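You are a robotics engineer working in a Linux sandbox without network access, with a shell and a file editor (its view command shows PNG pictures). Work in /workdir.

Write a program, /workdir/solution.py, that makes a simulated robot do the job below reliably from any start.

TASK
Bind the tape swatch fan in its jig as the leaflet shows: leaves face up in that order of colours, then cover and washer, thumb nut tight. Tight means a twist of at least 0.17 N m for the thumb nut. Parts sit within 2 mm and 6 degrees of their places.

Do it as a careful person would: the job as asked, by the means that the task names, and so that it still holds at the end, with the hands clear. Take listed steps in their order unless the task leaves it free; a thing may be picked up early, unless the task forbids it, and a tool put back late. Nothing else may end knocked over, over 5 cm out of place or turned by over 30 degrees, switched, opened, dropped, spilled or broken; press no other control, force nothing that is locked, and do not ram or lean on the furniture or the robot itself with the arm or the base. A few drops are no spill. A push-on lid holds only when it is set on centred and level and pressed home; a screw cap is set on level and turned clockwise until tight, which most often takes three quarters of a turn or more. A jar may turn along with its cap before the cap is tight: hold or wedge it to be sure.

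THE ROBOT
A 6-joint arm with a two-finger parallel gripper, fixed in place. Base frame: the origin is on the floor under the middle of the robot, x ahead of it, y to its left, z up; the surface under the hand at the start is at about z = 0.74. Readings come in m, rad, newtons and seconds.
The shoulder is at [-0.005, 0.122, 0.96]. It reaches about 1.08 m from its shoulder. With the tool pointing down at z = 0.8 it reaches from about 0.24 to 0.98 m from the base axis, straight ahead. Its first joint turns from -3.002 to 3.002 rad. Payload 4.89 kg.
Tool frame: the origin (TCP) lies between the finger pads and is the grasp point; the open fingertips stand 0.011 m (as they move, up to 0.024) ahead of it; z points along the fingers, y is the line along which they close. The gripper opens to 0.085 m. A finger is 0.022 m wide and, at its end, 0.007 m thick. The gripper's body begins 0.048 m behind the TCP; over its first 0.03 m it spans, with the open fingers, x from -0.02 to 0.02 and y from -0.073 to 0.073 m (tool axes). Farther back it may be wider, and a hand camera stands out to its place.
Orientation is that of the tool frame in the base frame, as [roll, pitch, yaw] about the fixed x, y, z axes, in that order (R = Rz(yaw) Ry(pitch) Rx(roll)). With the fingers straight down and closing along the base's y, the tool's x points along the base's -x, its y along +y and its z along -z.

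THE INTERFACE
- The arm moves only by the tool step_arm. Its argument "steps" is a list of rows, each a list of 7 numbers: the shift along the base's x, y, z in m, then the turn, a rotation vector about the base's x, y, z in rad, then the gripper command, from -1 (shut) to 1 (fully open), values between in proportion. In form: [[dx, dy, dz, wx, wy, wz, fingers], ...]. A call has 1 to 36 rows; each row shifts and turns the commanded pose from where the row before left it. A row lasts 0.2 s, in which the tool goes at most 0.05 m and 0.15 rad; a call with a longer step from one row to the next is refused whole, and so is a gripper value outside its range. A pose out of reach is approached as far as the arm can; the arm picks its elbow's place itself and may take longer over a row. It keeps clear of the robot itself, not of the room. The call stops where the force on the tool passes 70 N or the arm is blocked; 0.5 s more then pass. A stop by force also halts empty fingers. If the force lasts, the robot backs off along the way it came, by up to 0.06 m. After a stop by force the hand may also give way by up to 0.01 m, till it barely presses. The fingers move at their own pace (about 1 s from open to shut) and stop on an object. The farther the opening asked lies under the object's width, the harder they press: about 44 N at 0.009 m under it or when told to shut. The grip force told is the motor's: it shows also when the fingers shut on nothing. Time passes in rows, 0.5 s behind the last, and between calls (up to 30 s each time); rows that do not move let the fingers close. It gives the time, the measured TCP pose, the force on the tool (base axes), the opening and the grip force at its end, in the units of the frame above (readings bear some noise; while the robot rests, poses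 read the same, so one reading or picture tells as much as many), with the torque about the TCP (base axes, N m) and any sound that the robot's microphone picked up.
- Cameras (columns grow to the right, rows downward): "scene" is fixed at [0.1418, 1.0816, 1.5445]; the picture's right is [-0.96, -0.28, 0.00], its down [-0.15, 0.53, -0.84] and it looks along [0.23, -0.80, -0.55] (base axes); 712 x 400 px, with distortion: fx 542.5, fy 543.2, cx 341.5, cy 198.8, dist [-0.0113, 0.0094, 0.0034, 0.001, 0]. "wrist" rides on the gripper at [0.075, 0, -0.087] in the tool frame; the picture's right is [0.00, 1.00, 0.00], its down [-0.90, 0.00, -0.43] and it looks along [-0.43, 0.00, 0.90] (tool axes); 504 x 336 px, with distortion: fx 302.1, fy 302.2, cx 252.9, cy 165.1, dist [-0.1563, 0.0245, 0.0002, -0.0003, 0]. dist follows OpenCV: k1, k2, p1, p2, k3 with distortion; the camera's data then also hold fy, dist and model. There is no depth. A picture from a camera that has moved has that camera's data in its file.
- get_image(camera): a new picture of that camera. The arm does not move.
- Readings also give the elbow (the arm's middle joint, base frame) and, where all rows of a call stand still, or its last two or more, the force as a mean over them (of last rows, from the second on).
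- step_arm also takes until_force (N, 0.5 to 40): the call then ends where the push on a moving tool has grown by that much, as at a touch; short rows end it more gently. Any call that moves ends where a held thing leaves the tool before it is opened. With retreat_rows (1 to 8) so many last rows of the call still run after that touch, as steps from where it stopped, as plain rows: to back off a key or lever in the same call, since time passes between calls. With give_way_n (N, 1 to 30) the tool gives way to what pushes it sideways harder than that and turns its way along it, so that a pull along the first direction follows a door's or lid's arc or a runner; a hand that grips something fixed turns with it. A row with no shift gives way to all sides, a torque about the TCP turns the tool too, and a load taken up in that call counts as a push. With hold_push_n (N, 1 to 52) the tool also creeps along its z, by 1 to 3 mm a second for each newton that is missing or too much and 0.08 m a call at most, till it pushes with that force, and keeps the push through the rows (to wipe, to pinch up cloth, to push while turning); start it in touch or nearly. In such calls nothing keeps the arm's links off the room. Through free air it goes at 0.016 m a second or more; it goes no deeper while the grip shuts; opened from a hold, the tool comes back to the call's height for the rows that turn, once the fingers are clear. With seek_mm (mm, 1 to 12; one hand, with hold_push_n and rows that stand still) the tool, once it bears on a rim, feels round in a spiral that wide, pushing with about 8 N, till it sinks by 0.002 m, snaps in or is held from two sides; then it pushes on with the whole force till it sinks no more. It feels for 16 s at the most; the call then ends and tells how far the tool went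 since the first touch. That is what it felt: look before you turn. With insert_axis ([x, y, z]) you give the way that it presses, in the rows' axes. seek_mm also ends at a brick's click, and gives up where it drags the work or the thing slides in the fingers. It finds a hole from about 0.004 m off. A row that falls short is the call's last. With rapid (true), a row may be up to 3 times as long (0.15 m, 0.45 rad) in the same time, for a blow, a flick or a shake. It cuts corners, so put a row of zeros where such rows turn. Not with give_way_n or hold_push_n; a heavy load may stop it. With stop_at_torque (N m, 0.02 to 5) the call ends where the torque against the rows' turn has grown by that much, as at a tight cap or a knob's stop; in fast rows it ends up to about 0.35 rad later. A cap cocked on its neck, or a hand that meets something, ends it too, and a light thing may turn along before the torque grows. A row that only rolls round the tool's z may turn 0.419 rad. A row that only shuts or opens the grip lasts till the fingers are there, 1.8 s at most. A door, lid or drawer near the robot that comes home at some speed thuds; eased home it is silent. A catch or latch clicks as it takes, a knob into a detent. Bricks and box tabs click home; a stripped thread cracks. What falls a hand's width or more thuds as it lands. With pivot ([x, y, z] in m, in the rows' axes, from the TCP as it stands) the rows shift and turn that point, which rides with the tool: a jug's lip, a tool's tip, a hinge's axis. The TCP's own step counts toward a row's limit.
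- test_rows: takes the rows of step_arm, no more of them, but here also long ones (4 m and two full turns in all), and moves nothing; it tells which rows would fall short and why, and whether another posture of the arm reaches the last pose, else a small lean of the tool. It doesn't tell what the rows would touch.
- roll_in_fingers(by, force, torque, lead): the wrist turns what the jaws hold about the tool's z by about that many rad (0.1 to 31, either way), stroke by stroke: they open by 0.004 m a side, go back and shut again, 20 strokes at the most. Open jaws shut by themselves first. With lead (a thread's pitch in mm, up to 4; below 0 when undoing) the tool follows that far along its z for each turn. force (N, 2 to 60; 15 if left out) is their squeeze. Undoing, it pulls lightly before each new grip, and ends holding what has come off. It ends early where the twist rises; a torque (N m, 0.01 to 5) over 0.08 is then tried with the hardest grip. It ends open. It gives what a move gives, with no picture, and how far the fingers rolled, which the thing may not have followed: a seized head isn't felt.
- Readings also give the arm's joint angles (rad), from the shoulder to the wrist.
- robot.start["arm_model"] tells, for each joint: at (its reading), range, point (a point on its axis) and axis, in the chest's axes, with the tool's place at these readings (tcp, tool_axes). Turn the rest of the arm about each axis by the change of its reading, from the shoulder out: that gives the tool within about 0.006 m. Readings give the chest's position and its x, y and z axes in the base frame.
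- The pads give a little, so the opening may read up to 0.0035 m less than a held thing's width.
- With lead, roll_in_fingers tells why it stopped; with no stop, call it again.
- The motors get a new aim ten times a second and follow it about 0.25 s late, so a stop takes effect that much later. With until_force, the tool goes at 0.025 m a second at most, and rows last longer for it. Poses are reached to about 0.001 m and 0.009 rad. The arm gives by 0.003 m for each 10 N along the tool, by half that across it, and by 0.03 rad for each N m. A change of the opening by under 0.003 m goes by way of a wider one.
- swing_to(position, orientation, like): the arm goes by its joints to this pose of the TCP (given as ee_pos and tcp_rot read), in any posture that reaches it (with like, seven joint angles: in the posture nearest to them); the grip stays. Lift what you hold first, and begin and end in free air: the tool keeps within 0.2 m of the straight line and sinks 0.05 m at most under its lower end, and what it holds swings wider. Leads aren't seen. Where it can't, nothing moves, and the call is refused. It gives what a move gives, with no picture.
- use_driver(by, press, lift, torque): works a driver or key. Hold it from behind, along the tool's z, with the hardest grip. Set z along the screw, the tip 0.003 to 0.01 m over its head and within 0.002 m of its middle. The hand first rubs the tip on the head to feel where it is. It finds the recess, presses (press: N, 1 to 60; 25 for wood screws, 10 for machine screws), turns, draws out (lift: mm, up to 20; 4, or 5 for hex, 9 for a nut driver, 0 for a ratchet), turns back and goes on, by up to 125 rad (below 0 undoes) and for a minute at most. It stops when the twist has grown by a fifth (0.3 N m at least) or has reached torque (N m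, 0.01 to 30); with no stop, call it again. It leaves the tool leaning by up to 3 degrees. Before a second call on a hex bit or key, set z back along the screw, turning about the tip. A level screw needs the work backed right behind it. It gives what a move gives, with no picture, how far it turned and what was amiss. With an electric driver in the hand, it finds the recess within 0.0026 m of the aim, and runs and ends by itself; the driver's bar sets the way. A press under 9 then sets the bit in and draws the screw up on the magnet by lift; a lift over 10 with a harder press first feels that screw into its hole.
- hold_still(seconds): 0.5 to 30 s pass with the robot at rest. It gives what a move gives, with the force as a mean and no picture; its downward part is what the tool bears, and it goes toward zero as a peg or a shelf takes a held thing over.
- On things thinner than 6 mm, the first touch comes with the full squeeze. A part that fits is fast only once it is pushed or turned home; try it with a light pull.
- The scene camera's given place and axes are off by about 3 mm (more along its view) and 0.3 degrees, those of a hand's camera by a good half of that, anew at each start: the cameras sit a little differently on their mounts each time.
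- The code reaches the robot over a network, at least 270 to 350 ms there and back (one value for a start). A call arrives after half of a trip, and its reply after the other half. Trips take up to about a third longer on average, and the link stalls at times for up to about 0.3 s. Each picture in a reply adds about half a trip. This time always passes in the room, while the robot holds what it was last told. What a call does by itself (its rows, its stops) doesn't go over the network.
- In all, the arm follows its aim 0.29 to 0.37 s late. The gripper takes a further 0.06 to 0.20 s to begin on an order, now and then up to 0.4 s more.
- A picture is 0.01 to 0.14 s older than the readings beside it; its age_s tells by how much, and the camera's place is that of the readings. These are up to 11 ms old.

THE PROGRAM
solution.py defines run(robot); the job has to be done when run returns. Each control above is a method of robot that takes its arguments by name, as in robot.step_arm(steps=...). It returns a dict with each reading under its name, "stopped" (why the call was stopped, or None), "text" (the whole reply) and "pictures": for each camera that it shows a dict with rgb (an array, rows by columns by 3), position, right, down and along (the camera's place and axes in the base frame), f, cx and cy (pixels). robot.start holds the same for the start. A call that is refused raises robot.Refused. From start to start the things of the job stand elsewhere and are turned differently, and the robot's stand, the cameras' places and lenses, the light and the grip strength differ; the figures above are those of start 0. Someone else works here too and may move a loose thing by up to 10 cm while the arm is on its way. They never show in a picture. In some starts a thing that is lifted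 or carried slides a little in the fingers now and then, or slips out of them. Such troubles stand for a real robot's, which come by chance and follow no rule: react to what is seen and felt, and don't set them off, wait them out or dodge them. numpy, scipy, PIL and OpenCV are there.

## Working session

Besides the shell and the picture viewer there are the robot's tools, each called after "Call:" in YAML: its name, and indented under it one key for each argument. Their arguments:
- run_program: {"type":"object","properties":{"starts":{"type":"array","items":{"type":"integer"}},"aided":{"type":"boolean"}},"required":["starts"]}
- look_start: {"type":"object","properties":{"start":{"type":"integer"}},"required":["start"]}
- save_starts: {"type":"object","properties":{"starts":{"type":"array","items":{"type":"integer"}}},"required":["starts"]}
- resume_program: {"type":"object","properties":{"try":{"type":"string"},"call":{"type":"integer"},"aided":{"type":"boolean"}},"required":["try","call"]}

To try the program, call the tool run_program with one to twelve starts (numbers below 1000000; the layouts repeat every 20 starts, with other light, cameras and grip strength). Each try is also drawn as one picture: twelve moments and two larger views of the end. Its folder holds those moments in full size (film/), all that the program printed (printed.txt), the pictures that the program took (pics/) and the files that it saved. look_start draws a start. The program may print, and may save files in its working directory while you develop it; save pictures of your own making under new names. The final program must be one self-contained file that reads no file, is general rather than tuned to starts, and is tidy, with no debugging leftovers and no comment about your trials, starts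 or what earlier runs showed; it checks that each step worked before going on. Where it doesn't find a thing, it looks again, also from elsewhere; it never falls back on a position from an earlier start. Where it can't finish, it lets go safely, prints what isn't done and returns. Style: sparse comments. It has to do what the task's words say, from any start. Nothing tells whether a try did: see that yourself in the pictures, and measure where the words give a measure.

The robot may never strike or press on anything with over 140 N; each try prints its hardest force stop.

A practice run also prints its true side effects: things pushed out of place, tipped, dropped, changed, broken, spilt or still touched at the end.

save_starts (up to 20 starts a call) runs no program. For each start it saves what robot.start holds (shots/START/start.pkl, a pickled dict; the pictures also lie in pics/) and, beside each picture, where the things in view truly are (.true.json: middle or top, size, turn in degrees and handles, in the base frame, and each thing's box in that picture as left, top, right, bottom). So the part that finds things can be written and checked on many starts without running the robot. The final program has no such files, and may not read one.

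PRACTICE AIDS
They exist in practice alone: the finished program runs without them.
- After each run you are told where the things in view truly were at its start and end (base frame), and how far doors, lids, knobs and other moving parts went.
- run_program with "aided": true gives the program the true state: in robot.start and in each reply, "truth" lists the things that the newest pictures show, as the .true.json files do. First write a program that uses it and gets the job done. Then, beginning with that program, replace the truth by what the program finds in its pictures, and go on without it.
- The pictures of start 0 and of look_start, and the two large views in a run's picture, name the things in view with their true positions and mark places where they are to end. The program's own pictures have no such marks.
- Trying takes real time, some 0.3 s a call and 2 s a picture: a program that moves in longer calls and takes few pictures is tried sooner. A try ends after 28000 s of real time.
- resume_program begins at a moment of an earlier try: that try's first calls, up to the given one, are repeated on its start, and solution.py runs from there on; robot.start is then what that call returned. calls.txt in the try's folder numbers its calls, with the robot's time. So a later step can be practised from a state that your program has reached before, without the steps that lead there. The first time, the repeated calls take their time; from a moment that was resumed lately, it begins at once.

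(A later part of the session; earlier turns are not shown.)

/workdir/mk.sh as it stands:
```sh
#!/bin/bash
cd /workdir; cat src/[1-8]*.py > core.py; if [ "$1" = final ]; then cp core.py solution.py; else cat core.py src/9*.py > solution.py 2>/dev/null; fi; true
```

```bash
cd /workdir && cat src/50_job.py
```

```text
def aimed_at(point, yaw, pitch, distance):
    """The hand's pose from which its camera looks straight at the point."""
    hand = frame(yaw=yaw, pitch=pitch)
    return frame(point - carry(hand, LENS + distance * LENS_AXIS)) @ hand


class Job:
    def __init__(self, robot):
        self.arm, self.bench = Arm(robot), Bench()
        self.order = None
        self.held = self.in_hand = None

    # Getting about

    def travel(self, hand, opening=None):
        self.arm.rise(HOVER - 0.01)
        if opening is not None:
            self.arm.opening = opening
        stride = 25 * MM if self.held else 45 * MM
        arrived = self.arm.move(*self.bench.route(self.arm.hand, hand), stride=stride, rest=1)
        self.check_hold()
        if not arrived:
            raise Setback(f"the arm was stopped on its way: {self.arm.reading['stopped']}")

    def look_from(self, hand, opening=None):
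        self.travel(hand, opening)
        return self.arm.look()

    def check_hold(self):
        name = self.held
        if name and self.arm.gap < self.arm.opening + 1 * MM:
            last = frame(carry(self.arm.hand, self.in_hand[:3, 3]), heading(self.arm.hand))
            self.bench.places[name] = at_height(last, self.bench.floor(last[:3, 3], name) + thickness(name))
            self.held = None
            raise Setback(f"the {name} slipped out of the fingers")

    # Finding things

    def survey(self, round_number=0):
        """Views of the whole table; later rounds look from other places and sides."""
        x, yaw, shift = [(0.58, 90, 0.0), (0.50, 270, -0.08), (0.68, 90, -0.08)][round_number % 3]
        hands = [frame((x, y + shift, SURVEY_HEIGHT), yaw * DEG, -0.2) for y in (0.22, 0.03, -0.16, -0.35)]
        if apart(self.arm.hand, hands[-1]) < apart(self.arm.hand, hands[0]):
            hands.reverse()
        return [self.look_from(hand, WIDE) for hand in hands]

    def get_bearings(self):
        for round_number in range(3):
            views = self.survey(round_number)
            self.arm.camera.balance(views)
            score, self.bench.leaflet = spot_leaflet(views)
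            if score > 0.35 and self.read_order(views) and self.find_jig(views):
                break
        else:
            raise Unfinished("the jig was not found" if self.order else "the leaflet could not be read")
        for name in 2 * self.order:  # leaves found in the first pass point to their neighbours
            if name not in self.bench.places:
                for _, pose in self.sightings(name, views)[:1]:
                    self.bench.places[name] = pose
                    if name not in DISC_RADIUS:
                        self.bench.racked[name] = pose

    def read_order(self, views):
        for distance, height in ((0.42, 0.24), (0.36, 0.27)):
            if self.order:
                break
            middle = carry(self.bench.leaflet @ frame(pitch=-LEAFLET_SLOPE), (height, 0, 0))
            view = self.look_from(aimed_at(middle, heading(self.bench.leaflet) + np.pi, 25 * DEG, distance), WIDE)
            self.bench.leaflet = spot_leaflet(views + [view])[1]
            colours = read_leaflet(view, self.bench.leaflet)
            self.order = colours and colours + ["cover", "washer", "nut"]
        return self.order is not None

    def find_jig(self, views):
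        """Measures the jig from several sides, which also tells how the camera sits on the hand."""
        bench = self.bench
        spots = [spot for view in views for spot in spot_shapes(view, "board", TABLE + BOARD_HEIGHT, nest_shape, 0.09)
                 if bench.shows(view, spot[1])]
        for _, jig in sorted(spots, key=lambda spot: -spot[0])[:3]:
            hands = [aimed_at(jig[:3, 3], heading(jig) + yaw * DEG, pitch * DEG, 0.21)
                     for yaw, pitch in ((180, -5), (90, -25), (90, 10), (0, 10), (0, -10))]
            close = [self.look_from(hand, WIDE) for hand in hands if bench.clearance(hand) > 15 * MM]
            bench.jig, screws = calibrate(self.arm.camera, close, jig, (3 * MM, 0.3 * DEG))
            if screws >= 7:
                ends = [bench.jig, bench.jig @ frame(yaw=np.pi)]
                fits = [fit_post(close, carry(end, (HOLE_X, 0, POST_HEIGHT)), 3 * MM) for end in ends]
                bench.jig, (post, _) = max(zip(ends, fits), key=lambda pair: pair[1][1])
                bench.post = post[:3, 3]
                jig, screws = calibrate(self.arm.camera, close[-2:] + self.measure_post(), bench.jig, (1e-6, 1e-6))
                bench.jig = jig if screws >= 4 else bench.jig
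                return True
            self.arm.camera.mount = np.zeros(6)
        return False

    def measure_post(self):
        """Finds the post with the hand held as it will be for threading."""
        bench = self.bench
        over = at_height(frame(bench.post, heading(bench.jig)), HOVER - 8 * MM)
        views = [self.look_from(over @ frame((x * MM, y * MM, 0)), WIDE) for x, y in ((-40, -25), (-40, 25), (-5, 0))]
        post, support = fit_post(views, bench.post, bench.stack_top - bench.jig[2, 3] + 3 * MM)
        if support > 0.3:
            bench.post = post[:3, 3]
        return views

    def fit_part(self, view, name, guess):
        """The part's pose near guess, and from 0 to 1 how sure that is."""
        if name in DISC_RADIUS:
            pose, support = fit_loose_disc([view], name, guess)
            return pose, support * min(1.0, face_share(view, name, pose) / 0.6)
        pose, support = fit_leaf(view, name, guess)
        return pose, leaf_merit(view, name, pose, support, self.bench.post)

    def sightings(self, name, views):
        """Places where the views may show the part, likeliest first: (merit, pose) pairs."""
        found = []
        for view in views:
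            if name in DISC_RADIUS:
                on_top = spot_discs(view, name, self.bench.stack_top + thickness(name))
                spots = spot_discs(view, name, TABLE + 14 * MM)
                spots += [spot for spot in on_top if self.bench.floor(spot[1][:3, 3], name) > TABLE + 25 * MM]
            else:
                beside = [pose @ frame((0, side * RACK_PITCH, 0))
                          for pose in self.bench.racked.values() for side in (-1, 1)]
                spots = spot_shapes(view, name, TABLE + 14 * MM, leaf_shape, 0.085, 3)
                spots += [(0.5, guess) for guess in beside if head_colour(view, guess) == name]
            for score, guess in spots:
                if score > 0.25 and self.bench.shows(view, guess):
                    pose, merit = self.fit_part(view, name, guess)
                    found.append((score * merit, pose))
        found.sort(key=lambda pair: -pair[0])
        return [(merit, pose) for index, (merit, pose) in enumerate(found)
                if merit > 0.12 and all(apart(pose, other) > 0.02 for _, other in found[:index])]

    def look_at(self, name, pose, yaw):
        """A close view of the part from above, clear of the fingers."""
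        hand = frame([*pose[:2, 3], max(HOVER, pose[2, 3] + 0.065)], yaw)
        if name in DISC_RADIUS:
            hand = hand @ frame((-40 * MM, 0, 0))
        while self.bench.clearance(hand) < 5 * MM:
            hand = frame(-5 * MM * self.bench.leaflet[:3, 0]) @ hand
        return self.look_from(hand, WIDE if self.bench.clearance(hand) > 20 * MM else 60 * MM)

    def inspect(self, name, guess):
        """Looks closely where the part is thought to be, following it if it lies aside. Gives its pose or None."""
        for _ in range(3):
            yaw = heading(self.bench.grasps(name, guess)[0][0])
            view = self.look_at(name, guess, yaw)
            pose, merit = self.fit_part(view, name, guess)
            if merit < 0.65:
                others = [self.fit_part(view, name, other) for _, other in self.sightings(name, [view])[:2]]
                pose, merit = max([(pose, merit)] + others, key=lambda pair: pair[1])
            if merit < 0.3:
                return None
            turned = name not in DISC_RADIUS and abs(wrap(heading(pose) - yaw)) > 15 * DEG
            if merit > 0.55 and apart(pose, guess) < 15 * MM and not turned:
                break
            guess = pose
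        if merit < 0.5:
            return None
        if name in DISC_RADIUS:
            aside = max((self.arm.hand @ frame((0, y * MM, 0)) for y in (-50, 50)), key=self.bench.clearance)
            pose, _ = fit_loose_disc([view, self.look_from(aside)], name, pose)
        return pose

    def locate(self, name):
        places = self.bench.places
        pose = self.inspect(name, places.pop(name)) if name in places else None
        for round_number in range(3):
            if pose is None:
                views = self.survey(round_number)
                for _, guess in self.sightings(name, views)[:3]:
                    pose = self.inspect(name, guess) if pose is None else pose
        if pose is None:
            raise Unfinished(f"the {name} is nowhere to be seen")
        places[name] = pose
        return pose

    # Handling

    def pick(self, name, pose):
        blocked = []
        for hand, opening, scant in self.bench.grasps(name, pose):
            if any(abs(hand[:3, 1] @ other[:3, 1]) > 0.93 and apart(hand, other) < 11 * MM for other in blocked):
                continue
            if self.reach_around(name, pose, hand, opening, scant):
                break
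            blocked.append(hand)
        else:
            raise Setback(f"the fingers found no room around the {name}")
        self.clasp(name, pose)
        self.arm.move(raised(self.arm.hand, 10 * MM), stride=5 * MM)
        self.arm.rise(HOVER)
        self.check_hold()

    def clasp(self, name, pose):
        arm, opening = self.arm, self.arm.opening
        arm.grip(width(name) - 3.5 * MM if self.bench.lies_flat(name, pose) else 0.0)
        if abs(arm.gap - width(name)) > 3.5 * MM:
            arm.grip(opening)
            raise Setback(f"the fingers missed the {name}")
        self.held, self.in_hand = name, np.linalg.inv(arm.hand) @ pose

    def reach_around(self, name, pose, hand, opening, scant):
        """Brings the open fingers down beside the part. Tells whether they got deep enough."""
        arm = self.arm
        self.travel(at_height(hand, max(HOVER - 0.01, hand[2, 3] + 0.04)), opening)
        above = hand @ frame((0, 0, 14 * MM))
        if not arm.move(above, stride=5 * MM, until_force=5):
            return False
        arm.centre((0, 0, 0), above[:3, 3], 0.8 * MM)
        stretch = finger_reach(width(name)) - finger_reach(opening)
        beyond = stretch + 3 * MM if scant else 0.0
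        depth = local(hand, arm.hand[:3, 3])[2]
        if not arm.move(arm.hand @ frame((0, 0, -depth - beyond)), stride=1.5 * MM, until_force=4):
            arm.move(raised(arm.hand, max(0.0, stretch - 1.2 * MM)))  # the tips are to graze what the part lies on
        elif scant:
            arm.move(raised(arm.hand, beyond))
        tips = arm.hand[2, 3] - finger_reach(width(name))
        return tips < hand[2, 3] - finger_reach(width(name)) + max(0.5 * thickness(name), 1.2 * MM) \
            or tips < pose[2, 3] - thickness(name)

    def measure_held(self):
        """Updates how the held part sits in the hand. Gives the view in which it was measured."""
        name, view, hand = self.held, self.arm.look(), self.arm.hand
        guess = hand @ frame((self.in_hand[0, 3], 0, self.in_hand[2, 3]))
        if name in DISC_RADIUS:
            pose, support = fit_disc([view], name, guess, [4 * MM, 1 * MM, 1.5 * MM, 2 * DEG, 15 * DEG, 1e-4])
        else:
            slack = [6 * MM, 2 * MM, 3 * MM, 3 * DEG, 8 * DEG, 2 * DEG]
            pose, support = fit_outline([view], [leaf_colouring(view, name, guess)], leaf_outline, guess, slack,
                                        (14, 8, 5, 3, 2))
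        askew = tilt(np.linalg.inv(hand) @ pose) > {"nut": 10, "washer": 25}.get(name, 15) * DEG
        if support < 0.45 or askew or abs(self.arm.gap - width(name)) > 3.5 * MM:
            raise Setback(f"the {name} sits badly in the fingers")
        self.in_hand = np.linalg.inv(hand) @ pose
        return view

    def hand_for(self, pose):
        """The hand's pose that brings the held part's hole to where it is in pose."""
        hole = hole_of(self.held)
        roll, pitch, yaw = Rotation.from_matrix(self.in_hand[:3, :3]).as_euler("xyz")
        skew = frame(yaw=yaw, pitch=pitch * (abs(pitch) > 2.5 * DEG), roll=roll * (abs(roll) > 4 * DEG))
        hand = pose if self.held in DISC_RADIUS else pose @ np.linalg.inv(skew)
        return frame(carry(pose, hole) - carry(hand @ self.in_hand, hole)) @ hand

    def line_up(self, shift):
        """Brings the held part's hole just over the post's top. Gives the hand's height at which they meet."""
        arm, name = self.arm, self.held
        on_post = at_height(self.bench.seat(name), self.bench.post[2] + thickness(name)) @ frame([*shift, 0])
        aside = 60 * MM if name == "washer" else 0.0  # in the fingers' shade it only shows against the table
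        self.travel(self.hand_for(on_post @ frame((0, aside, 13 * MM))))
        self.measure_held()
        meeting = self.hand_for(on_post)
        way = [raised(meeting, 13 * MM)] * (aside > 0) + [raised(meeting, 8 * MM if name == "nut" else 4 * MM)]
        arm.move(*way, stride=8 * MM)
        arm.centre(carry(self.in_hand, hole_of(name)), carry(on_post, hole_of(name)), 0.35 * MM)
        return meeting[2, 3]

    def thread(self, name):
        """Lowers the held part over the post, as far as the fingers allow."""
        arm, bench = self.arm, self.bench
        seat = bench.seat(name)
        tips_down = bench.stack_top + finger_reach(width(name)) + 1 * MM
        for shift in SEARCH:
            meeting = self.line_up(shift)
            arm.lower(max(meeting - 8 * MM, tips_down), 1.5 * MM, 5, give_way_n=1.5)
            self.check_hold()
            if arm.hand[2, 3] < max(meeting - 5 * MM, tips_down + 1.5 * MM):
                break
        else:
            raise Setback(f"the {name} did not go over the post")
        bench.places[name] = seat
        lowest = max(self.hand_for(raised(seat, 1.5 * MM))[2, 3], tips_down)
        for _ in range(3):
            if arm.lower(lowest, 2.5 * MM, 4, give_way_n=1.5, rest=3) and arm.reading["ft_force"][2] < 1.3:
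                break
            arm.jiggle(np.clip(arm.hand[2, 3] - lowest, 0, 1.5 * MM))  # the hole has caught on the post's shoulder

    def let_go(self, spare=11 * MM):
        self.arm.grip(width(self.held) + spare)
        self.held = None
        self.arm.rise(HOVER - 0.01)

    def set_down(self):
        """Puts the held part down flat: a leaf back on its rack, a disc on the middle of the stack."""
        name, bench = self.held, self.bench
        rest = bench.racked.get(name, at_height(bench.jig, bench.stack_top + thickness(name)))
        self.travel(at_height(self.hand_for(rest), HOVER))
        self.arm.lower(self.hand_for(rest)[2, 3] - 2 * MM, 2 * MM, 4)
        bench.places[name] = rest
        self.let_go()

    def feel_height(self, pose):
        """The height at which the fingertips, astride the post if need be, touch what lies at pose."""
        reach = finger_reach(PROBE_GAP)
        self.travel(at_height(pose, max(HOVER - 0.01, pose[2, 3] + reach + 15 * MM)), PROBE_GAP)
        self.arm.move(raised(pose, reach + 15 * MM), stride=8 * MM, until_force=4)
        self.arm.centre((0, 0, 0), pose[:3, 3], 1 * MM)
        self.arm.lower(pose[2, 3] + reach - 4 * MM, 1.5 * MM, 4)
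        return self.arm.hand[2, 3] - reach

    def is_seated(self, name):
        """Whether the part is seen in its place and the stack has grown by just its thickness."""
        seat = self.bench.seat(name)
        return lies_at(self.look_at(name, seat, heading(seat)), name, seat) \
            and abs(self.feel_height(seat) - seat[2, 3]) < 1.7 * MM

    def start_nut(self):
        """Sets the held nut down on the post's thread."""
        arm = self.arm
        for shift in SEARCH[:4]:
            meeting = self.line_up(shift)
            arm.lower(meeting - 7 * MM, 1 * MM, 4)
            self.check_hold()
            if arm.hand[2, 3] > meeting + 0.5 * MM:
                arm.seek()
            if arm.hand[2, 3] < meeting + 0.5 * MM:
                self.bench.places["nut"] = raised(self.bench.seat("nut"), THREAD_LENGTH)
                return
        raise Setback("the nut did not go over the post")

    def tighten(self):
        """Runs the nut down till the twist has stopped it twice."""
        arm, seat = self.arm, self.bench.seat("nut")
        around = raised(seat, finger_reach(width("nut")) - GRIP_DEPTH["nut"])
        self.travel(raised(around, 20 * MM), width("nut") + 13 * MM)
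        stops = 0
        for twist in TWISTS:
            arm.centre((0, 0, 0), around[:3, 3], 0.9 * MM)
            arm.lower(around[2, 3], 2 * MM, 4)
            arm.roll(by=6 if stops else 13, force=15, torque=twist, lead=PITCH_MM)
            if arm.gap < width("nut"):
                raise Setback("the nut is not between the fingers")
            stops += "rose to the torque" in (arm.reading["stopped"] or "")
            if stops == 2:
                return
        raise Setback("the nut did not come tight")

    def turn_over(self, standing):
        """Sets the held nut on the cover and tips it by leaning the hand: onto its side unless standing, then flat."""
        arm, bench = self.arm, self.bench
        self.set_down()
        spot = at_height(bench.jig, bench.stack_top)
        for side in (-1,) if standing else (1, -1):
            to_tcp = frame((-side * 6 * MM, 0, finger_reach(width("nut")) - 2.5 * MM))
            start, end = (spot @ frame(pitch=pitch) @ to_tcp for pitch in (LEAN, -LEAN))
            self.travel(raised(start, 35 * MM), width("nut") + 8 * MM)
            arm.centre((0, 0, 0), start[:3, 3], 0.7 * MM)
            arm.lower(start[2, 3], 2 * MM, 4)
            arm.move(raised(arm.hand, 0.5 * MM))
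            self.clasp("nut", bench.places["nut"])
            arm.move(raised(start, 30 * MM), raised(end, 30 * MM), stride=10 * MM)
            self.check_hold()
            arm.centre((0, 0, 0), end[:3, 3], 0.7 * MM)
            arm.lower(end[2, 3], 2 * MM, 4)
            self.let_go(8 * MM)
            arm.rise(end[2, 3] + 35 * MM)

    def bring_nut(self, pose):
        """Takes the loose nut to the post, or first to the cover if it is not held level and the right way up."""
        self.pick("nut", pose)
        if on_its_side(pose):
            self.turn_over(standing=True)
        elif tilt(pose) > 20 * DEG or tilt(self.arm.hand) > 2 * DEG:
            self.set_down()
        elif collar_is_up(self.measure_held(), self.arm.hand @ self.in_hand):
            self.turn_over(standing=False)
        else:
            self.start_nut()
            self.let_go()

    def advance(self, name):
        """Takes the part on from wherever it lies. Tells whether it is then in its place."""
        pose = self.locate(name)
        on_post = apart(pose, self.bench.seat(name)) < 4 * MM
        if name != "nut":
            if on_post and self.is_seated(name):
                return True
            self.pick(name, pose)
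            self.thread(name)
            self.let_go()
        elif on_post:
            self.tighten()
        else:
            self.bring_nut(pose)
            return False
        return self.is_seated(name)

    def mount(self, name):
        """Gets one part to its place, whatever befalls it on the way."""
        for _ in range(12):
            try:
                if self.held:
                    self.set_down()
                if self.advance(name):
                    self.bench.stack.append(name)
                    return
            except Setback as setback:
                print(f"Trying again: {setback}.")
        raise Unfinished(f"the {name} could not be put in its place")

    def do(self):
        self.get_bearings()
        for name in self.order:
            if name == "washer":
                self.measure_post()
            self.mount(name)

    def withdraw(self):
        """Leaves the hand empty, open and clear of the work."""
        if self.held:
            with contextlib.suppress(Setback):
                self.set_down()
        if self.held:
            self.arm.lower(TABLE + finger_reach(0), 2 * MM, 4)
            self.let_go()
        self.arm.rise(HOVER + 0.08)
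        self.arm.grip(WIDE)


def run(robot):
    job = Job(robot)
    try:
        job.do()
        print("The swatch fan is bound.")
    except (Unfinished, Setback, robot.Refused) as trouble:
        left = [name for name in job.order or ["leaves", "cover", "washer", "nut"] if name not in job.bench.stack]
        print(f"Not finished: {trouble}. Not in place: {', '.join(left)}.")
    with contextlib.suppress(robot.Refused):
        job.withdraw()
```

```bash
cd /workdir && sed -n 1,300p src/20_view.py
```

```text
class Camera:
    """What is learnt about the hand camera: its mount's error, its colour cast and the gain it needs."""

    def __init__(self):
        self.mount = np.zeros(6)
        self.cast, self.gain = np.zeros(2), 1.0

    def balance(self, views):
        """Sets the cast and the gain so that the table top looks like well lit wood."""
        area = patch((0.45, 0.75), (-0.5, 0.3), 5 * MM, TABLE)
        samples = [view.sample(view.smooth, area) for view in views]
        samples = np.concatenate([values[seen] for values, seen in samples])
        chroma = chroma_of(samples)
        wood = np.median(chroma, axis=0)
        for radius in (0.3, 0.15, 0.08):
            wood = np.median(chroma[np.linalg.norm(chroma - wood, axis=1) < radius], axis=0)
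        self.cast = wood - WOOD
        self.gain = max(1.0, (WOOD_LIGHT + BLACK) / (float(np.median(samples.mean(axis=1))) + BLACK))


def chroma_of(rgb):
    level = np.log(rgb + BLACK) - 0.2 * np.log(1 - rgb / 265)  # undoes the squeeze of highlights
    return level[..., [0, 2]] - level[..., 1:2]


class View:
    """A picture of the hand camera with the geometry to measure in it."""

    def __init__(self, picture, camera, tool, gap):
        self.camera, self.tool = camera, tool
        self.rgb = np.asarray(picture["rgb"])[:, :, :3].astype(np.float32)
        self.focal = np.array([picture["f"], picture.get("fy", picture["f"])])
        self.centre = np.array([picture["cx"], picture["cy"]])
        self.distortion = np.array(picture.get("dist", np.zeros(5)), float)
        u, _, vt = np.linalg.svd(np.column_stack([picture[k] for k in ("right", "down", "along")]))
        self.given = frame(picture["position"])
        self.given[:3, :3] = u @ vt
        self.smooth = cv2.GaussianBlur(self.rgb, (0, 0), 0.7)
        self.clear = self._clear_of_fingers(gap)

    @property
    def pose(self):
        return nudged(self.given, self.camera.mount)

    @cached_property
    def chroma(self):
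        return (chroma_of(self.smooth) - self.camera.cast).astype(np.float32)

    @cached_property
    def light(self):
        return (self.smooth.mean(axis=2) + BLACK) * self.camera.gain - BLACK

    @cached_property
    def contrast(self):
        red, green, blue = np.moveaxis(self.smooth * self.camera.gain, 2, 0)
        return np.dstack([self.light, 1.5 * (red - green), 1.2 * ((red + green) / 2 - blue)])

    def _clear_of_fingers(self, gap):
        tip, half = finger_reach(gap), gap / 2
        mask = np.ones(self.rgb.shape[:2], np.uint8)
        for side in (-1, 1):
            pad = box((-0.011, 0.011), (side * half, side * (half + 0.007)), (tip, tip - 0.038))
            link = np.vstack([box((-0.014, 0.014), (side * (half + 0.002), side * (half + 0.02)), (tip - 0.028,)),
                              box((-0.02, 0.02), (side * 0.011, side * 0.066), (-0.048,))])
            for corners in (pad, link):
                hull = cv2.convexHull(self.project(carry(self.tool, corners)).round().astype(np.int32))
                cv2.fillConvexPoly(mask, hull, 0)
        margin = 5 if self.camera.mount.any() else 15
        return cv2.erode(mask, np.ones((margin, margin), np.uint8)).astype(np.float32)

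    def project(self, points):
        ahead = local(self.pose, points)
        depth = np.maximum(ahead[..., 2], 1e-3)
        x, y = ahead[..., 0] / depth, ahead[..., 1] / depth
        r2 = np.minimum(x * x + y * y, 2.0)
        k1, k2, p1, p2, k3 = self.distortion
        radial = 1 + r2 * (k1 + r2 * (k2 + r2 * k3))
        bent = np.stack([x * radial + 2 * p1 * x * y + p2 * (r2 + 2 * x * x),
                         y * radial + p1 * (r2 + 2 * y * y) + 2 * p2 * x * y], axis=-1)
        return bent * self.focal + self.centre

    def at(self, image, pixels):
        """The image's values at the pixels, and which of them show the scene."""
        shape = pixels.shape[:-1]
        flat = np.clip(pixels, -1e4, 1e4).reshape(-1, shape[-1], 2).astype(np.float32)
        values = cv2.remap(image, flat, None, cv2.INTER_LINEAR, borderMode=cv2.BORDER_REPLICATE)
        seen = cv2.remap(self.clear, flat, None, cv2.INTER_LINEAR) > 0.99
        return values.reshape(shape + image.shape[2:]), seen.reshape(shape)

    def sample(self, image, points):
        return self.at(image, self.project(points))

    def likeness(self, name):
        """Per pixel, from 0 to 1, how much it has the named thing's colour."""
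        chroma, shade = self.chroma, np.array(SHADES[name], np.float32)
        from_wood = np.linalg.norm(chroma - WOOD, axis=2)
        if shade.any():
            strength = np.clip(chroma @ shade / (shade @ shade), 0.6, 1.4)
            away = np.linalg.norm(chroma - strength[..., None] * shade, axis=2)
            spread = 0.06 + 0.14 * np.linalg.norm(shade)
        else:
            away, spread = np.linalg.norm(chroma, axis=2), 0.16
        near = np.exp(-0.5 * (away / spread) ** 4)
        return (near * np.clip(0.5 + (from_wood - away) / 0.12, 0, 1)).astype(np.float32)

    def plan(self, image, z, step, around=None, radius=None):
        """The image seen from above on the level z: grid points, values, visibility."""
        if around is None:
            eye = self.pose[:3, 3]
            around, radius = eye[:2], 1.5 * (eye[2] - z)
        low = np.maximum(WORK_AREA[0], around[:2] - radius)
        high = np.maximum(np.minimum(WORK_AREA[1], around[:2] + radius), low + 4 * step)
        grid = patch((low[0], high[0]), (low[1], high[1]), step, z)
        values, seen = self.sample(image, grid)
        return grid, values, seen


def best_place(grid, values, shape, radius, yaws):
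    """Slides and turns shape(x, y), a map of weights, over a plan. Gives (score, pose)."""
    step = grid[0, 1, 0] - grid[0, 0, 0]
    span = np.arange(-int(radius / step), int(radius / step) + 1) * step
    x, y = np.meshgrid(span, span)
    best = (-np.inf, None)
    for yaw in yaws:
        cos, sin = np.cos(yaw), np.sin(yaw)
        weights = shape(cos * x + sin * y, cos * y - sin * x).astype(np.float32)
        weights /= np.where(weights > 0, weights[weights > 0].sum(), -weights[weights < 0].sum())
        score = cv2.filter2D(values.astype(np.float32), -1, weights, borderType=cv2.BORDER_CONSTANT)
        peak = np.unravel_index(score.argmax(), score.shape)
        if score[peak] > best[0]:
            best = (float(score[peak]), frame(grid[peak], yaw))
    return best


def peaks(values, spacing, count):
    """Indices of the highest separate maxima."""
    rows, cols = np.nonzero((values == ndimage.maximum_filter(values, spacing)) & (values > 0.1))
    order = np.argsort(-values[rows, cols])[:count]
    return list(zip(rows[order], cols[order]))


def find_edges(view, points, outward, inside, reach):
    """For outline points, the edge nearby where the thing's colour (inside) ends.

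    Gives the edge pixels, the normals in the picture and a weight from 0 to 1 for each.
    """
    pixels = view.project(points)
    along = view.project(points + 1e-4 * outward[1]) - pixels
    along /= np.linalg.norm(along, axis=1, keepdims=True) + 1e-12
    normals = along[:, ::-1] * [1, -1]
    away = view.project(points + 1e-4 * outward[0]) - pixels
    normals *= np.where(np.sum(normals * away, axis=1) < 0, -1, 1)[:, None]
    offsets = np.arange(-reach - 2, reach + 2.01, 0.5)
    line = pixels[:, None] + offsets[:, None] * normals[:, None]
    profile = sum(view.at(view.contrast, line + shift * along[:, None])[0] for shift in (-1, 0, 1)) / 3
    member, seen = view.at(inside, line)
    slope = np.linalg.norm(profile[:, 2:] - profile[:, :-2], axis=2)[:, 2:-2]
    slope /= np.sqrt(np.maximum(profile[:, 3:-3, 0], 20) / 100)
    drop = np.clip(member[:, :-6] - member[:, 6:], 0, 1)
    offsets = offsets[3:-3]
    score = np.sqrt(slope) * (0.15 + drop) * np.exp(-0.5 * (offsets / reach) ** 2)
    rows = np.arange(len(points))
    index = 1 + score[:, 1:-1].argmax(axis=1)
    for _ in range(2):
        index = np.clip(index + np.argmax([slope[rows, index + k] for k in (-1, 0, 1)], axis=0) - 1,
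                        1, len(offsets) - 2)
    before, top, after = (slope[rows, index + k] for k in (-1, 0, 1))
    shift = np.clip(0.5 * (after - before) / np.maximum(2 * top - before - after, 1e-6), -1, 1)
    weight = np.clip((top - 1.5) / 5, 0, 1) * np.clip(0.3 + 2 * drop[rows, index], 0, 1)
    visible = seen[:, len(seen[0]) // 2 - 3:len(seen[0]) // 2 + 4].all(axis=1) & seen[rows, index + 3]
    found = pixels + (offsets[index] + 0.5 * shift)[:, None] * normals
    return found, normals, weight * visible, visible


def fit_outline(views, insides, outline, start, slack, reaches=(8, 5, 3, 2)):
    """Fits a pose to the edges in the views. slack is the spread allowed in each of its six ways.

    outline(eye) gives points with their outward and running directions in the thing's frame.
    Gives the pose and the share of the visible outline that lies on an edge.
    """
    slack, change, support = np.asarray(slack, float), np.zeros(6), 0.0
    for reach in reaches:
        pose, matches = nudged(start, change * slack), []
        for view, inside in zip(views, insides):
            points, *directions = outline(local(pose, view.pose[:3, 3]))
            directions = [d @ pose[:3, :3].T for d in directions]
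            matches.append((view, points, *find_edges(view, carry(pose, points), directions, inside, reach)))
        weights = np.concatenate([m[4] for m in matches])
        visible = np.concatenate([m[5] for m in matches])
        if weights.sum() < 5:
            return start, 0.0

        def misses(values):
            moved = nudged(start, values * slack)
            return np.concatenate([np.sum((view.project(carry(moved, points)) - found) * normals, axis=1)
                                   for view, points, found, normals, _, _ in matches])

        scale = reach / 4
        for _ in range(4):
            miss = misses(change)
            jacobian = np.column_stack([(misses(change + 1e-3 * axis) - miss) / 1e-3 for axis in np.eye(6)])
            trust = weights / (1 + (miss / scale) ** 2) / (2 * scale) ** 2
            change = change - np.linalg.solve(jacobian.T @ (trust[:, None] * jacobian) + np.eye(6),
                                              jacobian.T @ (trust * miss) + change)
        on_edge = (np.abs(misses(change)) < 1.0) * np.minimum(1, 2 * weights)
        support = on_edge.sum() / max(visible.sum(), 0.5 * len(visible))
    return nudged(start, change * slack), support


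def ring(radius, count, centre=(0, 0, 0)):
    """Points on a level circle, with their outward directions."""
    angles = np.linspace(0, 2 * np.pi, count, endpoint=False)
    outward = np.column_stack([np.cos(angles), np.sin(angles), np.zeros(count)])
    return centre + radius * outward, outward


def silhouette(points, outward, depth, eye):
    """The rim of an upright wall, taken at its foot where the eye sees the wall."""
    facing = np.sum((eye - points) * outward, axis=1) > 0
    return points - depth * facing[:, None] * UP, outward, np.cross(UP, outward)


def leaf_rim():
    half_x, half_y = LEAF_LENGTH / 2 - LEAF_CORNER, LEAF_WIDTH / 2 - LEAF_CORNER
    points, outward = ring(LEAF_CORNER, 24)
    corner = np.abs(outward[:, :2]).min(axis=1) > 0.1
    points, outward = list(points[corner] + np.sign(outward[corner]) * [half_x, half_y, 0]), list(outward[corner])
    for side in (-1, 1):
        for x in np.linspace(-half_x, half_x, 36):
            points.append([x, side * LEAF_WIDTH / 2, 0])
            outward.append([0, side, 0])
        for y in np.linspace(-half_y, half_y, 16):
            points.append([side * LEAF_LENGTH / 2, y, 0])
            outward.append([side, 0, 0])
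    return np.array(points), np.array(outward, float)


LEAF_RIM = leaf_rim()


def leaf_outline(eye, with_hole=True):
    points, outward = LEAF_RIM
    if with_hole:
        hole, away = ring(HOLE_RADIUS, 20, (HOLE_X, 0, 0))
        points, outward = np.vstack([points, hole]), np.vstack([outward, -away])
    return silhouette(points, outward, 1 * MM, eye)


def disc_outline(name):
    chamfer = CHAMFER[name]

    def outline(eye):
        rim = silhouette(*ring(DISC_RADIUS[name], 60, -chamfer * UP), thickness(name) - 2 * chamfer, eye)
        points, away = ring(BORE_RADIUS[name], 30, -0.7 * MM * UP)
        bore = silhouette(points, -away, 0.8 * MM * (name == "washer"), eye)
        return [np.vstack(pair) for pair in zip(rim, bore)]
    return outline


def standing_nut_outline(eye):
    """The outline of the nut seen from its side: the rims of both faces and the flanks between them."""
    radius, depth = DISC_RADIUS["nut"] + 0.4 * MM, thickness("nut")
    towards = eye * [1, 1, 0] / np.linalg.norm(eye[:2])
    sides = np.repeat([np.cross(UP, towards), np.cross(towards, UP)], 14, axis=0)
    parts = [(radius * sides - np.tile(np.linspace(0.15, 0.85, 14), 2)[:, None] * depth * UP, sides,
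              np.tile(UP, (len(sides), 1)))]
    for z, side in ((0.0, 1), (-depth, -1)):
        rim, outward = ring(0.9 * radius, 72, z * UP)
        shown = (outward @ towards) * np.sign(side * (z - eye[2])) > 0.55
        parts.append((rim[shown], np.tile(side * UP, (shown.sum(), 1)), np.cross(UP, outward[shown])))
    return [np.vstack(column) for column in zip(*parts)]


def post_outline(lowest):
    """Both flanks of the post from the height lowest up, and the far rim of its top."""
    def outline(eye):
        towards = eye * [1, 1, 0] / np.linalg.norm(eye[:2])
        across = np.cross(UP, towards)
        heights = np.arange(lowest - POST_HEIGHT, -1.5 * MM, 1 * MM)[:, None] * UP
        sides = np.repeat([across, -across], len(heights), axis=0)
        top, outward = ring(POST_RADIUS, 24, (0, 0, -0.6 * MM))
        far = outward @ towards < -0.3
        return (np.vstack([np.tile(heights, (2, 1)) + POST_RADIUS * sides, top[far]]),
                np.vstack([sides, outward[far]]),
                np.vstack([np.tile(UP, (len(sides), 1)), np.cross(UP, outward[far])]))
    return outline


def in_box(x, y, half_x, half_y, centre_x=0.0):
    return (np.abs(x - centre_x) <= half_x) & (np.abs(y) <= half_y)


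def leaf_shape(x, y):
    inside = in_box(x, y, LEAF_LENGTH / 2, LEAF_WIDTH / 2)
    return 2.0 * inside - in_box(x, y, LEAF_LENGTH / 2 + 8 * MM, LEAF_WIDTH / 2 + 8 * MM)


def nest_shape(x, y):
    def nest(grow):
        return (in_box(x, y, 70 * MM + grow, 22.5 * MM + grow) | in_box(x, y, 78.5 * MM + grow, 12 * MM + grow)
```

```bash
cd /workdir && sed -n 300,560p src/20_view.py; cat ex.py
```

```text
        return (in_box(x, y, 70 * MM + grow, 22.5 * MM + grow) | in_box(x, y, 78.5 * MM + grow, 12 * MM + grow)
                | in_box(x, y, 50 * MM + grow, 31 * MM + grow, 10 * MM))
    return nest(0) * np.where(nest(-8 * MM), 1.2, 2.0) - nest(8 * MM)


def leaflet_shape(x, y):
    """The sheet's lower edge, lying along y with the sheet beyond it and the table around it."""
    half = LEAFLET_WIDTH / 2
    sheet = in_box(x, y, 0.012, half, 0.012)
    return sheet * np.where(np.abs(y) > half - 0.03, 4.0, 1.0) - ~sheet * (
        in_box(x, y, 0.01, half, -0.01) + 4.0 * in_box(x, y, 0.01, half + 0.035, 0.002))


def spot_shapes(view, name, z, shape, radius, count=2):
    """Where a long thing of that colour and shape may lie in the view: (score, pose) pairs."""
    grid, values, seen = view.plan(view.likeness(name), z, 2 * MM)
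    values = values * seen
    blobs = ndimage.uniform_filter(values, 17) - 0.7 * ndimage.uniform_filter(values, 61)
    spots = []
    for row, col in peaks(blobs, 61, count):
        window = np.s_[max(row - 70, 0):row + 71, max(col - 70, 0):col + 71]
        turn = np.pi if shape is leaf_shape else 2 * np.pi
        spots.append(best_place(grid[window], values[window], shape, radius, np.arange(0, turn, 3 * DEG)))
    return spots


def spot_discs(view, name, z, count=3):
    grid, values, seen = view.plan(view.likeness(name), z, 1.5 * MM)
    span = np.arange(-16, 17) * 1.5 * MM
    x, y = np.meshgrid(span, span)
    radius = np.hypot(x, y) / DISC_RADIUS[name]

    def mean_over(mask, image):
        return cv2.filter2D(image, -1, (mask / mask.sum()).astype(np.float32))

    around = np.where(seen, values, 0.5).astype(np.float32)
    sectors = [mean_over((radius > 1.35) & (radius < 1.9) & (x * a + y * b > 0), around)
               for a, b in ((1, 0), (-1, 0), (0, 1), (0, -1))]
    score = mean_over((radius > 0.35) & (radius < 0.95), values * seen) - 1.5 * np.max(sectors, axis=0)
    return [(float(score[peak]), frame(grid[peak])) for peak in peaks(score, 21, count)]


def leaf_colouring(view, name, pose):
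    """Per pixel, how much it looks like the plain card of the leaf seen at pose."""
    ends = np.concatenate([patch((side * 58 * MM - 8 * MM, side * 58 * MM + 8 * MM), (-18 * MM, 18 * MM), 2 * MM)
                           for side in (-1, 1)])
    likeness = view.likeness(name)
    chroma, seen = view.sample(view.chroma, carry(pose, ends))
    seen &= view.sample(likeness, carry(pose, ends))[0] > 0.5
    if seen.sum() < 10:
        return likeness
    if name == "cover":
        dark = np.percentile(view.sample(view.light, carry(pose, ends))[0][seen], 50)
        return likeness * np.clip(2.2 - view.light / dark / 1.5, 0, 1).astype(np.float32)
    strength = np.linalg.norm(chroma[seen], axis=1)
    plain = np.median(chroma[seen][strength >= np.median(strength)], axis=0)
    spread = 0.4 * min(np.linalg.norm(plain - WOOD), np.linalg.norm(plain)) + 0.03
    return np.exp(-0.5 * (np.linalg.norm(view.chroma - plain, axis=2) / spread) ** 2).astype(np.float32)


def roughness(view, pose, x_range):
    """How patterned that stretch of a leaf is, leaving out the hole."""
    area = patch(x_range, (-18 * MM, 18 * MM), 1 * MM)
    light, seen = view.sample(view.light, carry(pose, area))
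    level = np.log(light + 10)
    detail = np.abs(level - ndimage.gaussian_filter(level, 5))
    seen &= np.hypot(np.abs(area[..., 0]) - HOLE_X, area[..., 1]) > 9 * MM
    return detail[seen].mean() if seen.sum() > 50 else np.nan


def hole_contrast(view, pose):
    rims = [view.sample(view.contrast, carry(pose, ring(radius, 16, (HOLE_X, 0, 0))[0][None]))[0][0]
            for radius in (0.4 * HOLE_RADIUS, 1.8 * HOLE_RADIUS)]
    return np.linalg.norm(rims[0].mean(axis=0) - rims[1].mean(axis=0)) / (rims[1][:, 0].mean() + 10)


def fit_leaf(view, name, guess):
    """The pose of a leaf that lies about at guess, either way round, and the fit's support."""
    inside = [leaf_colouring(view, name, guess)]
    slack = [5 * MM, 5 * MM, 8 * MM, 6 * DEG, 6 * DEG, 4 * DEG]
    fits = [fit_outline([view], inside, lambda eye: leaf_outline(eye, False), guess @ frame((0, y, 0)), slack,
                        (10, 6, 4)) for y in (0, -3 * MM, 3 * MM)]  # a tape's edge may pass for the rim
    pose, _ = max(fits, key=lambda fit: fit[1])
    ways = [pose, pose @ frame(yaw=np.pi)]
    pose = max(ways, key=lambda way: 0.1 * hole_contrast(view, way)
               - np.nan_to_num(roughness(view, way, (45 * MM, 64 * MM)), nan=0.04))
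    return fit_outline([view], inside, leaf_outline, pose, slack, (3, 2))


def leaf_merit(view, name, pose, support, post):
    """From 0 to 1, how surely the fitted pose is that leaf's. Its hole must show, unless the post fills it."""
    if head_colour(view, pose) != name:
        return 0.0
    seen = view.sample(view.light, carry(pose, LEAF_RIM[0][None]))[1].mean()
    threaded = np.linalg.norm((carry(pose, (HOLE_X, 0, 0)) - post)[:2]) < 3 * MM
    return support * min(1.0, threaded + hole_contrast(view, pose) / 0.3) * min(1.0, seen / 0.8)


def disc_colouring(view, name, pose):
    """Per pixel, how much it looks like the disc seen at pose, and not like wood in its shadow."""
    inside, radius = view.likeness(name), DISC_RADIUS[name]
    if on_its_side(pose):
        return inside * np.clip((-0.62 - view.chroma[..., 1]) / 0.13, 0, 1)
    face = np.median(view.sample(view.light, carry(pose, ring(0.6 * radius, 24)[0][None]))[0])
    off_middle = np.hypot(*(np.indices(inside.shape)[::-1] - view.project(pose[:3, 3])[:, None, None]))
    off_middle *= np.linalg.norm(view.pose[:3, 3] - pose[:3, 3]) / view.focal[0]
    wall = (off_middle > 0.55 * radius) & (name == "nut")
    return np.where(wall, inside, inside * np.clip(3 * view.light / face - 1.6, 0, 1)).astype(np.float32)


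def fit_disc(views, name, guess, slack):
    """The pose of the washer or nut near guess, and the fit's support."""
    insides = [disc_colouring(view, name, guess) for view in views]
    if on_its_side(guess):
        return fit_outline(views, insides, standing_nut_outline, guess, slack, (10, 7, 4, 2, 2))
    return fit_outline(views, insides, disc_outline(name), guess, slack, (6, 4, 2, 2))


def fit_loose_disc(views, name, guess):
    """Like fit_disc for a disc that lies free. The nut is also tried leaning and on its side."""
    half = thickness(name) / 2 * UP
    middle = frame(carry(guess, -half))
    leans = [(0, 0)]
    if name == "nut":
        leans += [(yaw, 25) for yaw in range(0, 360, 60)] + [(yaw, 90) for yaw in range(0, 180, 30)]
    starts = [middle @ frame(yaw=yaw * DEG, pitch=pitch * DEG) @ frame(half) for yaw, pitch in leans]
    fits = [fit_disc(views, name, start, STANDING_SLACK if on_its_side(start) else DISC_SLACK) for start in starts]
    return max(fits, key=lambda fit: fit[1] - 0.1 * tilt(fit[0]))


def face_share(view, name, pose):
    """How much of a disc's face at pose has its colour. On its side, both ends must have it."""
    if on_its_side(pose):
        rims = np.array([ring(0.7 * DISC_RADIUS[name], 24, -depth * UP)[0] for depth in (2 * MM, 10 * MM)])
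        return view.sample(disc_colouring(view, name, pose), carry(pose, rims))[0].mean(axis=1).prod()
    return view.sample(view.likeness(name), carry(pose, ring(0.7 * DISC_RADIUS[name], 24)[0][None]))[0].mean()


def collar_is_up(view, pose):
    """Whether the held nut is upside down: then the step round its collar mirrors the dark fingers."""
    _, outward = ring(1.0, 120)
    sides = outward[(outward[:, 0] > -0.2) & (outward[:, 0] < 0.65)]
    face, rim = (view.sample(view.light, carry(pose, radius * sides[None]))[0] for radius in (8 * MM, 10.8 * MM))
    return np.median(rim / face) < 0.38


def lies_at(view, name, pose):
    """Whether the view shows the part's colour and outline at just that pose."""
    slack = [0.7 * MM, 0.7 * MM, 0.4 * MM, 0.3 * DEG, 0.2 * DEG, 0.7 * DEG]
    if name in DISC_RADIUS:
        return fit_disc([view], name, pose, slack)[1] > 0.4 and face_share(view, name, pose) > 0.4
    _, support = fit_outline([view], [leaf_colouring(view, name, pose)], lambda eye: leaf_outline(eye, False),
                             pose, slack, (3, 2))
    return support > 0.45 and head_colour(view, pose) == name


def screw_pixels(view, jig):
    """The middles of those of the jig's screw heads that the view shows, by index."""
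    found, grey = {}, view.chroma[..., 1].copy()
    area = patch((-9 * MM, 9 * MM), (-9 * MM, 9 * MM), 0.25 * MM)
    rim = np.hypot(area[..., 0], area[..., 1]) > 7 * MM
    for index, screw in enumerate(carry(jig, SCREWS)):
        values, seen = view.sample(grey, area + screw)
        weight = np.clip((values - np.median(values[rim]) - 0.08) / 0.12, 0, 1)
        labels, count = ndimage.label(weight > 0)
        if not count:
            continue
        weight *= labels == 1 + np.argmax(ndimage.sum(weight, labels, range(1, count + 1)))
        middle = np.tensordot(weight, area, 2) / weight.sum()
        distance = np.linalg.norm(area - middle, axis=2)
        size = np.sqrt(weight.sum() / np.pi) * 0.25 * MM
        if 2.6 * MM < size < 4.6 * MM and weight[distance > size + 1.2 * MM].sum() < 0.02 * weight.sum() \
                and seen[distance < 5 * MM].all():
            found[index] = view.project(screw + middle)
    return found


def calibrate(camera, views, jig, spread):
    """Solves for the jig's place and the camera's mount, which may change by about spread, from the jig's screws.

    Gives the jig's pose and how many sightings of screws agree with it.
    """
    mount, scales = camera.mount, np.repeat(spread, 3)

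    def placed(values):
        camera.mount = mount + values[:6]
        return jig @ frame((values[6], values[7], 0), values[8])

    values = np.zeros(9)
    for _ in range(3):
        seen = [(view, screw_pixels(view, placed(values))) for view in views]
        if sum(len(pixels) for _, pixels in seen) < 4:
            return placed(np.zeros(9)), 0

        def misses(trial):
            screws = carry(placed(trial), SCREWS)
            return np.concatenate([view.project(screws[index]) - pixel for view, pixels in seen
                                   for index, pixel in pixels.items()] + [0.2 * trial[:6] / scales])

        result = least_squares(misses, values, loss="soft_l1", f_scale=0.25, x_scale=1e-3)
        values = result.x
    good = np.linalg.norm(result.fun[:-6].reshape(-1, 2), axis=1) < 0.7
    return placed(values), int(good.sum())


def fit_post(views, guess, lowest):
    slack = [1.5 * MM, 1.5 * MM, 0.01 * MM, 1e-4, 1e-4, 1e-4]
    return fit_outline(views, [view.likeness("nut") for view in views], post_outline(lowest),
                       frame(guess), slack, (4, 3, 2))


def head_colour(view, pose):
    """Which leaf has the colour of the plain end at pose, if any."""
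    bands = (-17 * MM, -8 * MM), (8 * MM, 17 * MM)
    head = np.concatenate([patch((47 * MM, 64 * MM), band, 2 * MM) for band in bands])
    chroma, seen = view.sample(view.chroma, carry(pose, head))
    if seen.mean() < 0.3:
        return None
    shades = {**COLOURS, "cover": (0, 0), None: WOOD}
    return min(shades, key=lambda name: np.linalg.norm(np.median(chroma[seen], axis=0) - shades[name]))


def spot_leaflet(views):
    """Where the middle of the sheet's lower edge may be, x pointing under the sheet: (score, pose)."""
    grid = patch(*WORK_AREA.T, 4 * MM, TABLE)
    plans = [view.sample(view.likeness("washer"), grid) for view in views]
    paper = (0.004 + sum(values * seen for values, seen in plans)) / (0.01 + sum(seen for _, seen in plans))
    return best_place(grid, paper, leaflet_shape, 0.25, np.arange(-60, 61, 2) * DEG)


def read_leaflet(view, edge):
    """The colours of the leaves added in panels 2 to 10, or None where they cannot be told."""
    sheet = edge @ frame(pitch=-LEAFLET_SLOPE)
    shades = 0.8 * np.array(list(COLOURS.values()))  # print is paler than the card
    costs = []
    for panel in range(1, len(COLOURS) + 1):
        row, column = divmod(panel, 5)
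        middle = FIRST_PANEL - PANEL_PITCH * [row, column, 0]
        area = carry(sheet, middle + patch((-0.04, 0.03), (-0.036, 0.036), 1 * MM))
        (chroma, seen), (light, _) = view.sample(view.chroma, area), view.sample(view.light, area)
        paper = seen & (light >= np.percentile(light, 70))
        band = np.s_[12:-12, 30:54]
        if seen[band].mean() < 0.8 or not paper.any():
            return None
        chroma = (chroma - np.median(chroma[paper], axis=0))[band].reshape(-1, 2)
        ink = np.linalg.norm(chroma, axis=1) + np.log(np.median(light[paper]) / (light[band].ravel() + 1))
        printed = np.median(chroma[ink >= np.percentile(ink, 75)], axis=0)
        costs.append(np.linalg.norm(printed - shades, axis=1))
    panels, colours = linear_sum_assignment(np.square(costs))
    if np.array(costs)[panels, colours].max() > 0.35:
        return None
    return [list(COLOURS)[colour] for colour in colours]
import sys,os
os.system('/workdir/mk.sh')
s=open('solution.py').read().replace('#EXTRA',open(sys.argv[1]).read()); open('solution.py','w').write(s)
```

```bash
cd /workdir && python3 ex.py x7.py && python3 -c "import solution" && echo ok
```

```text
ok
```

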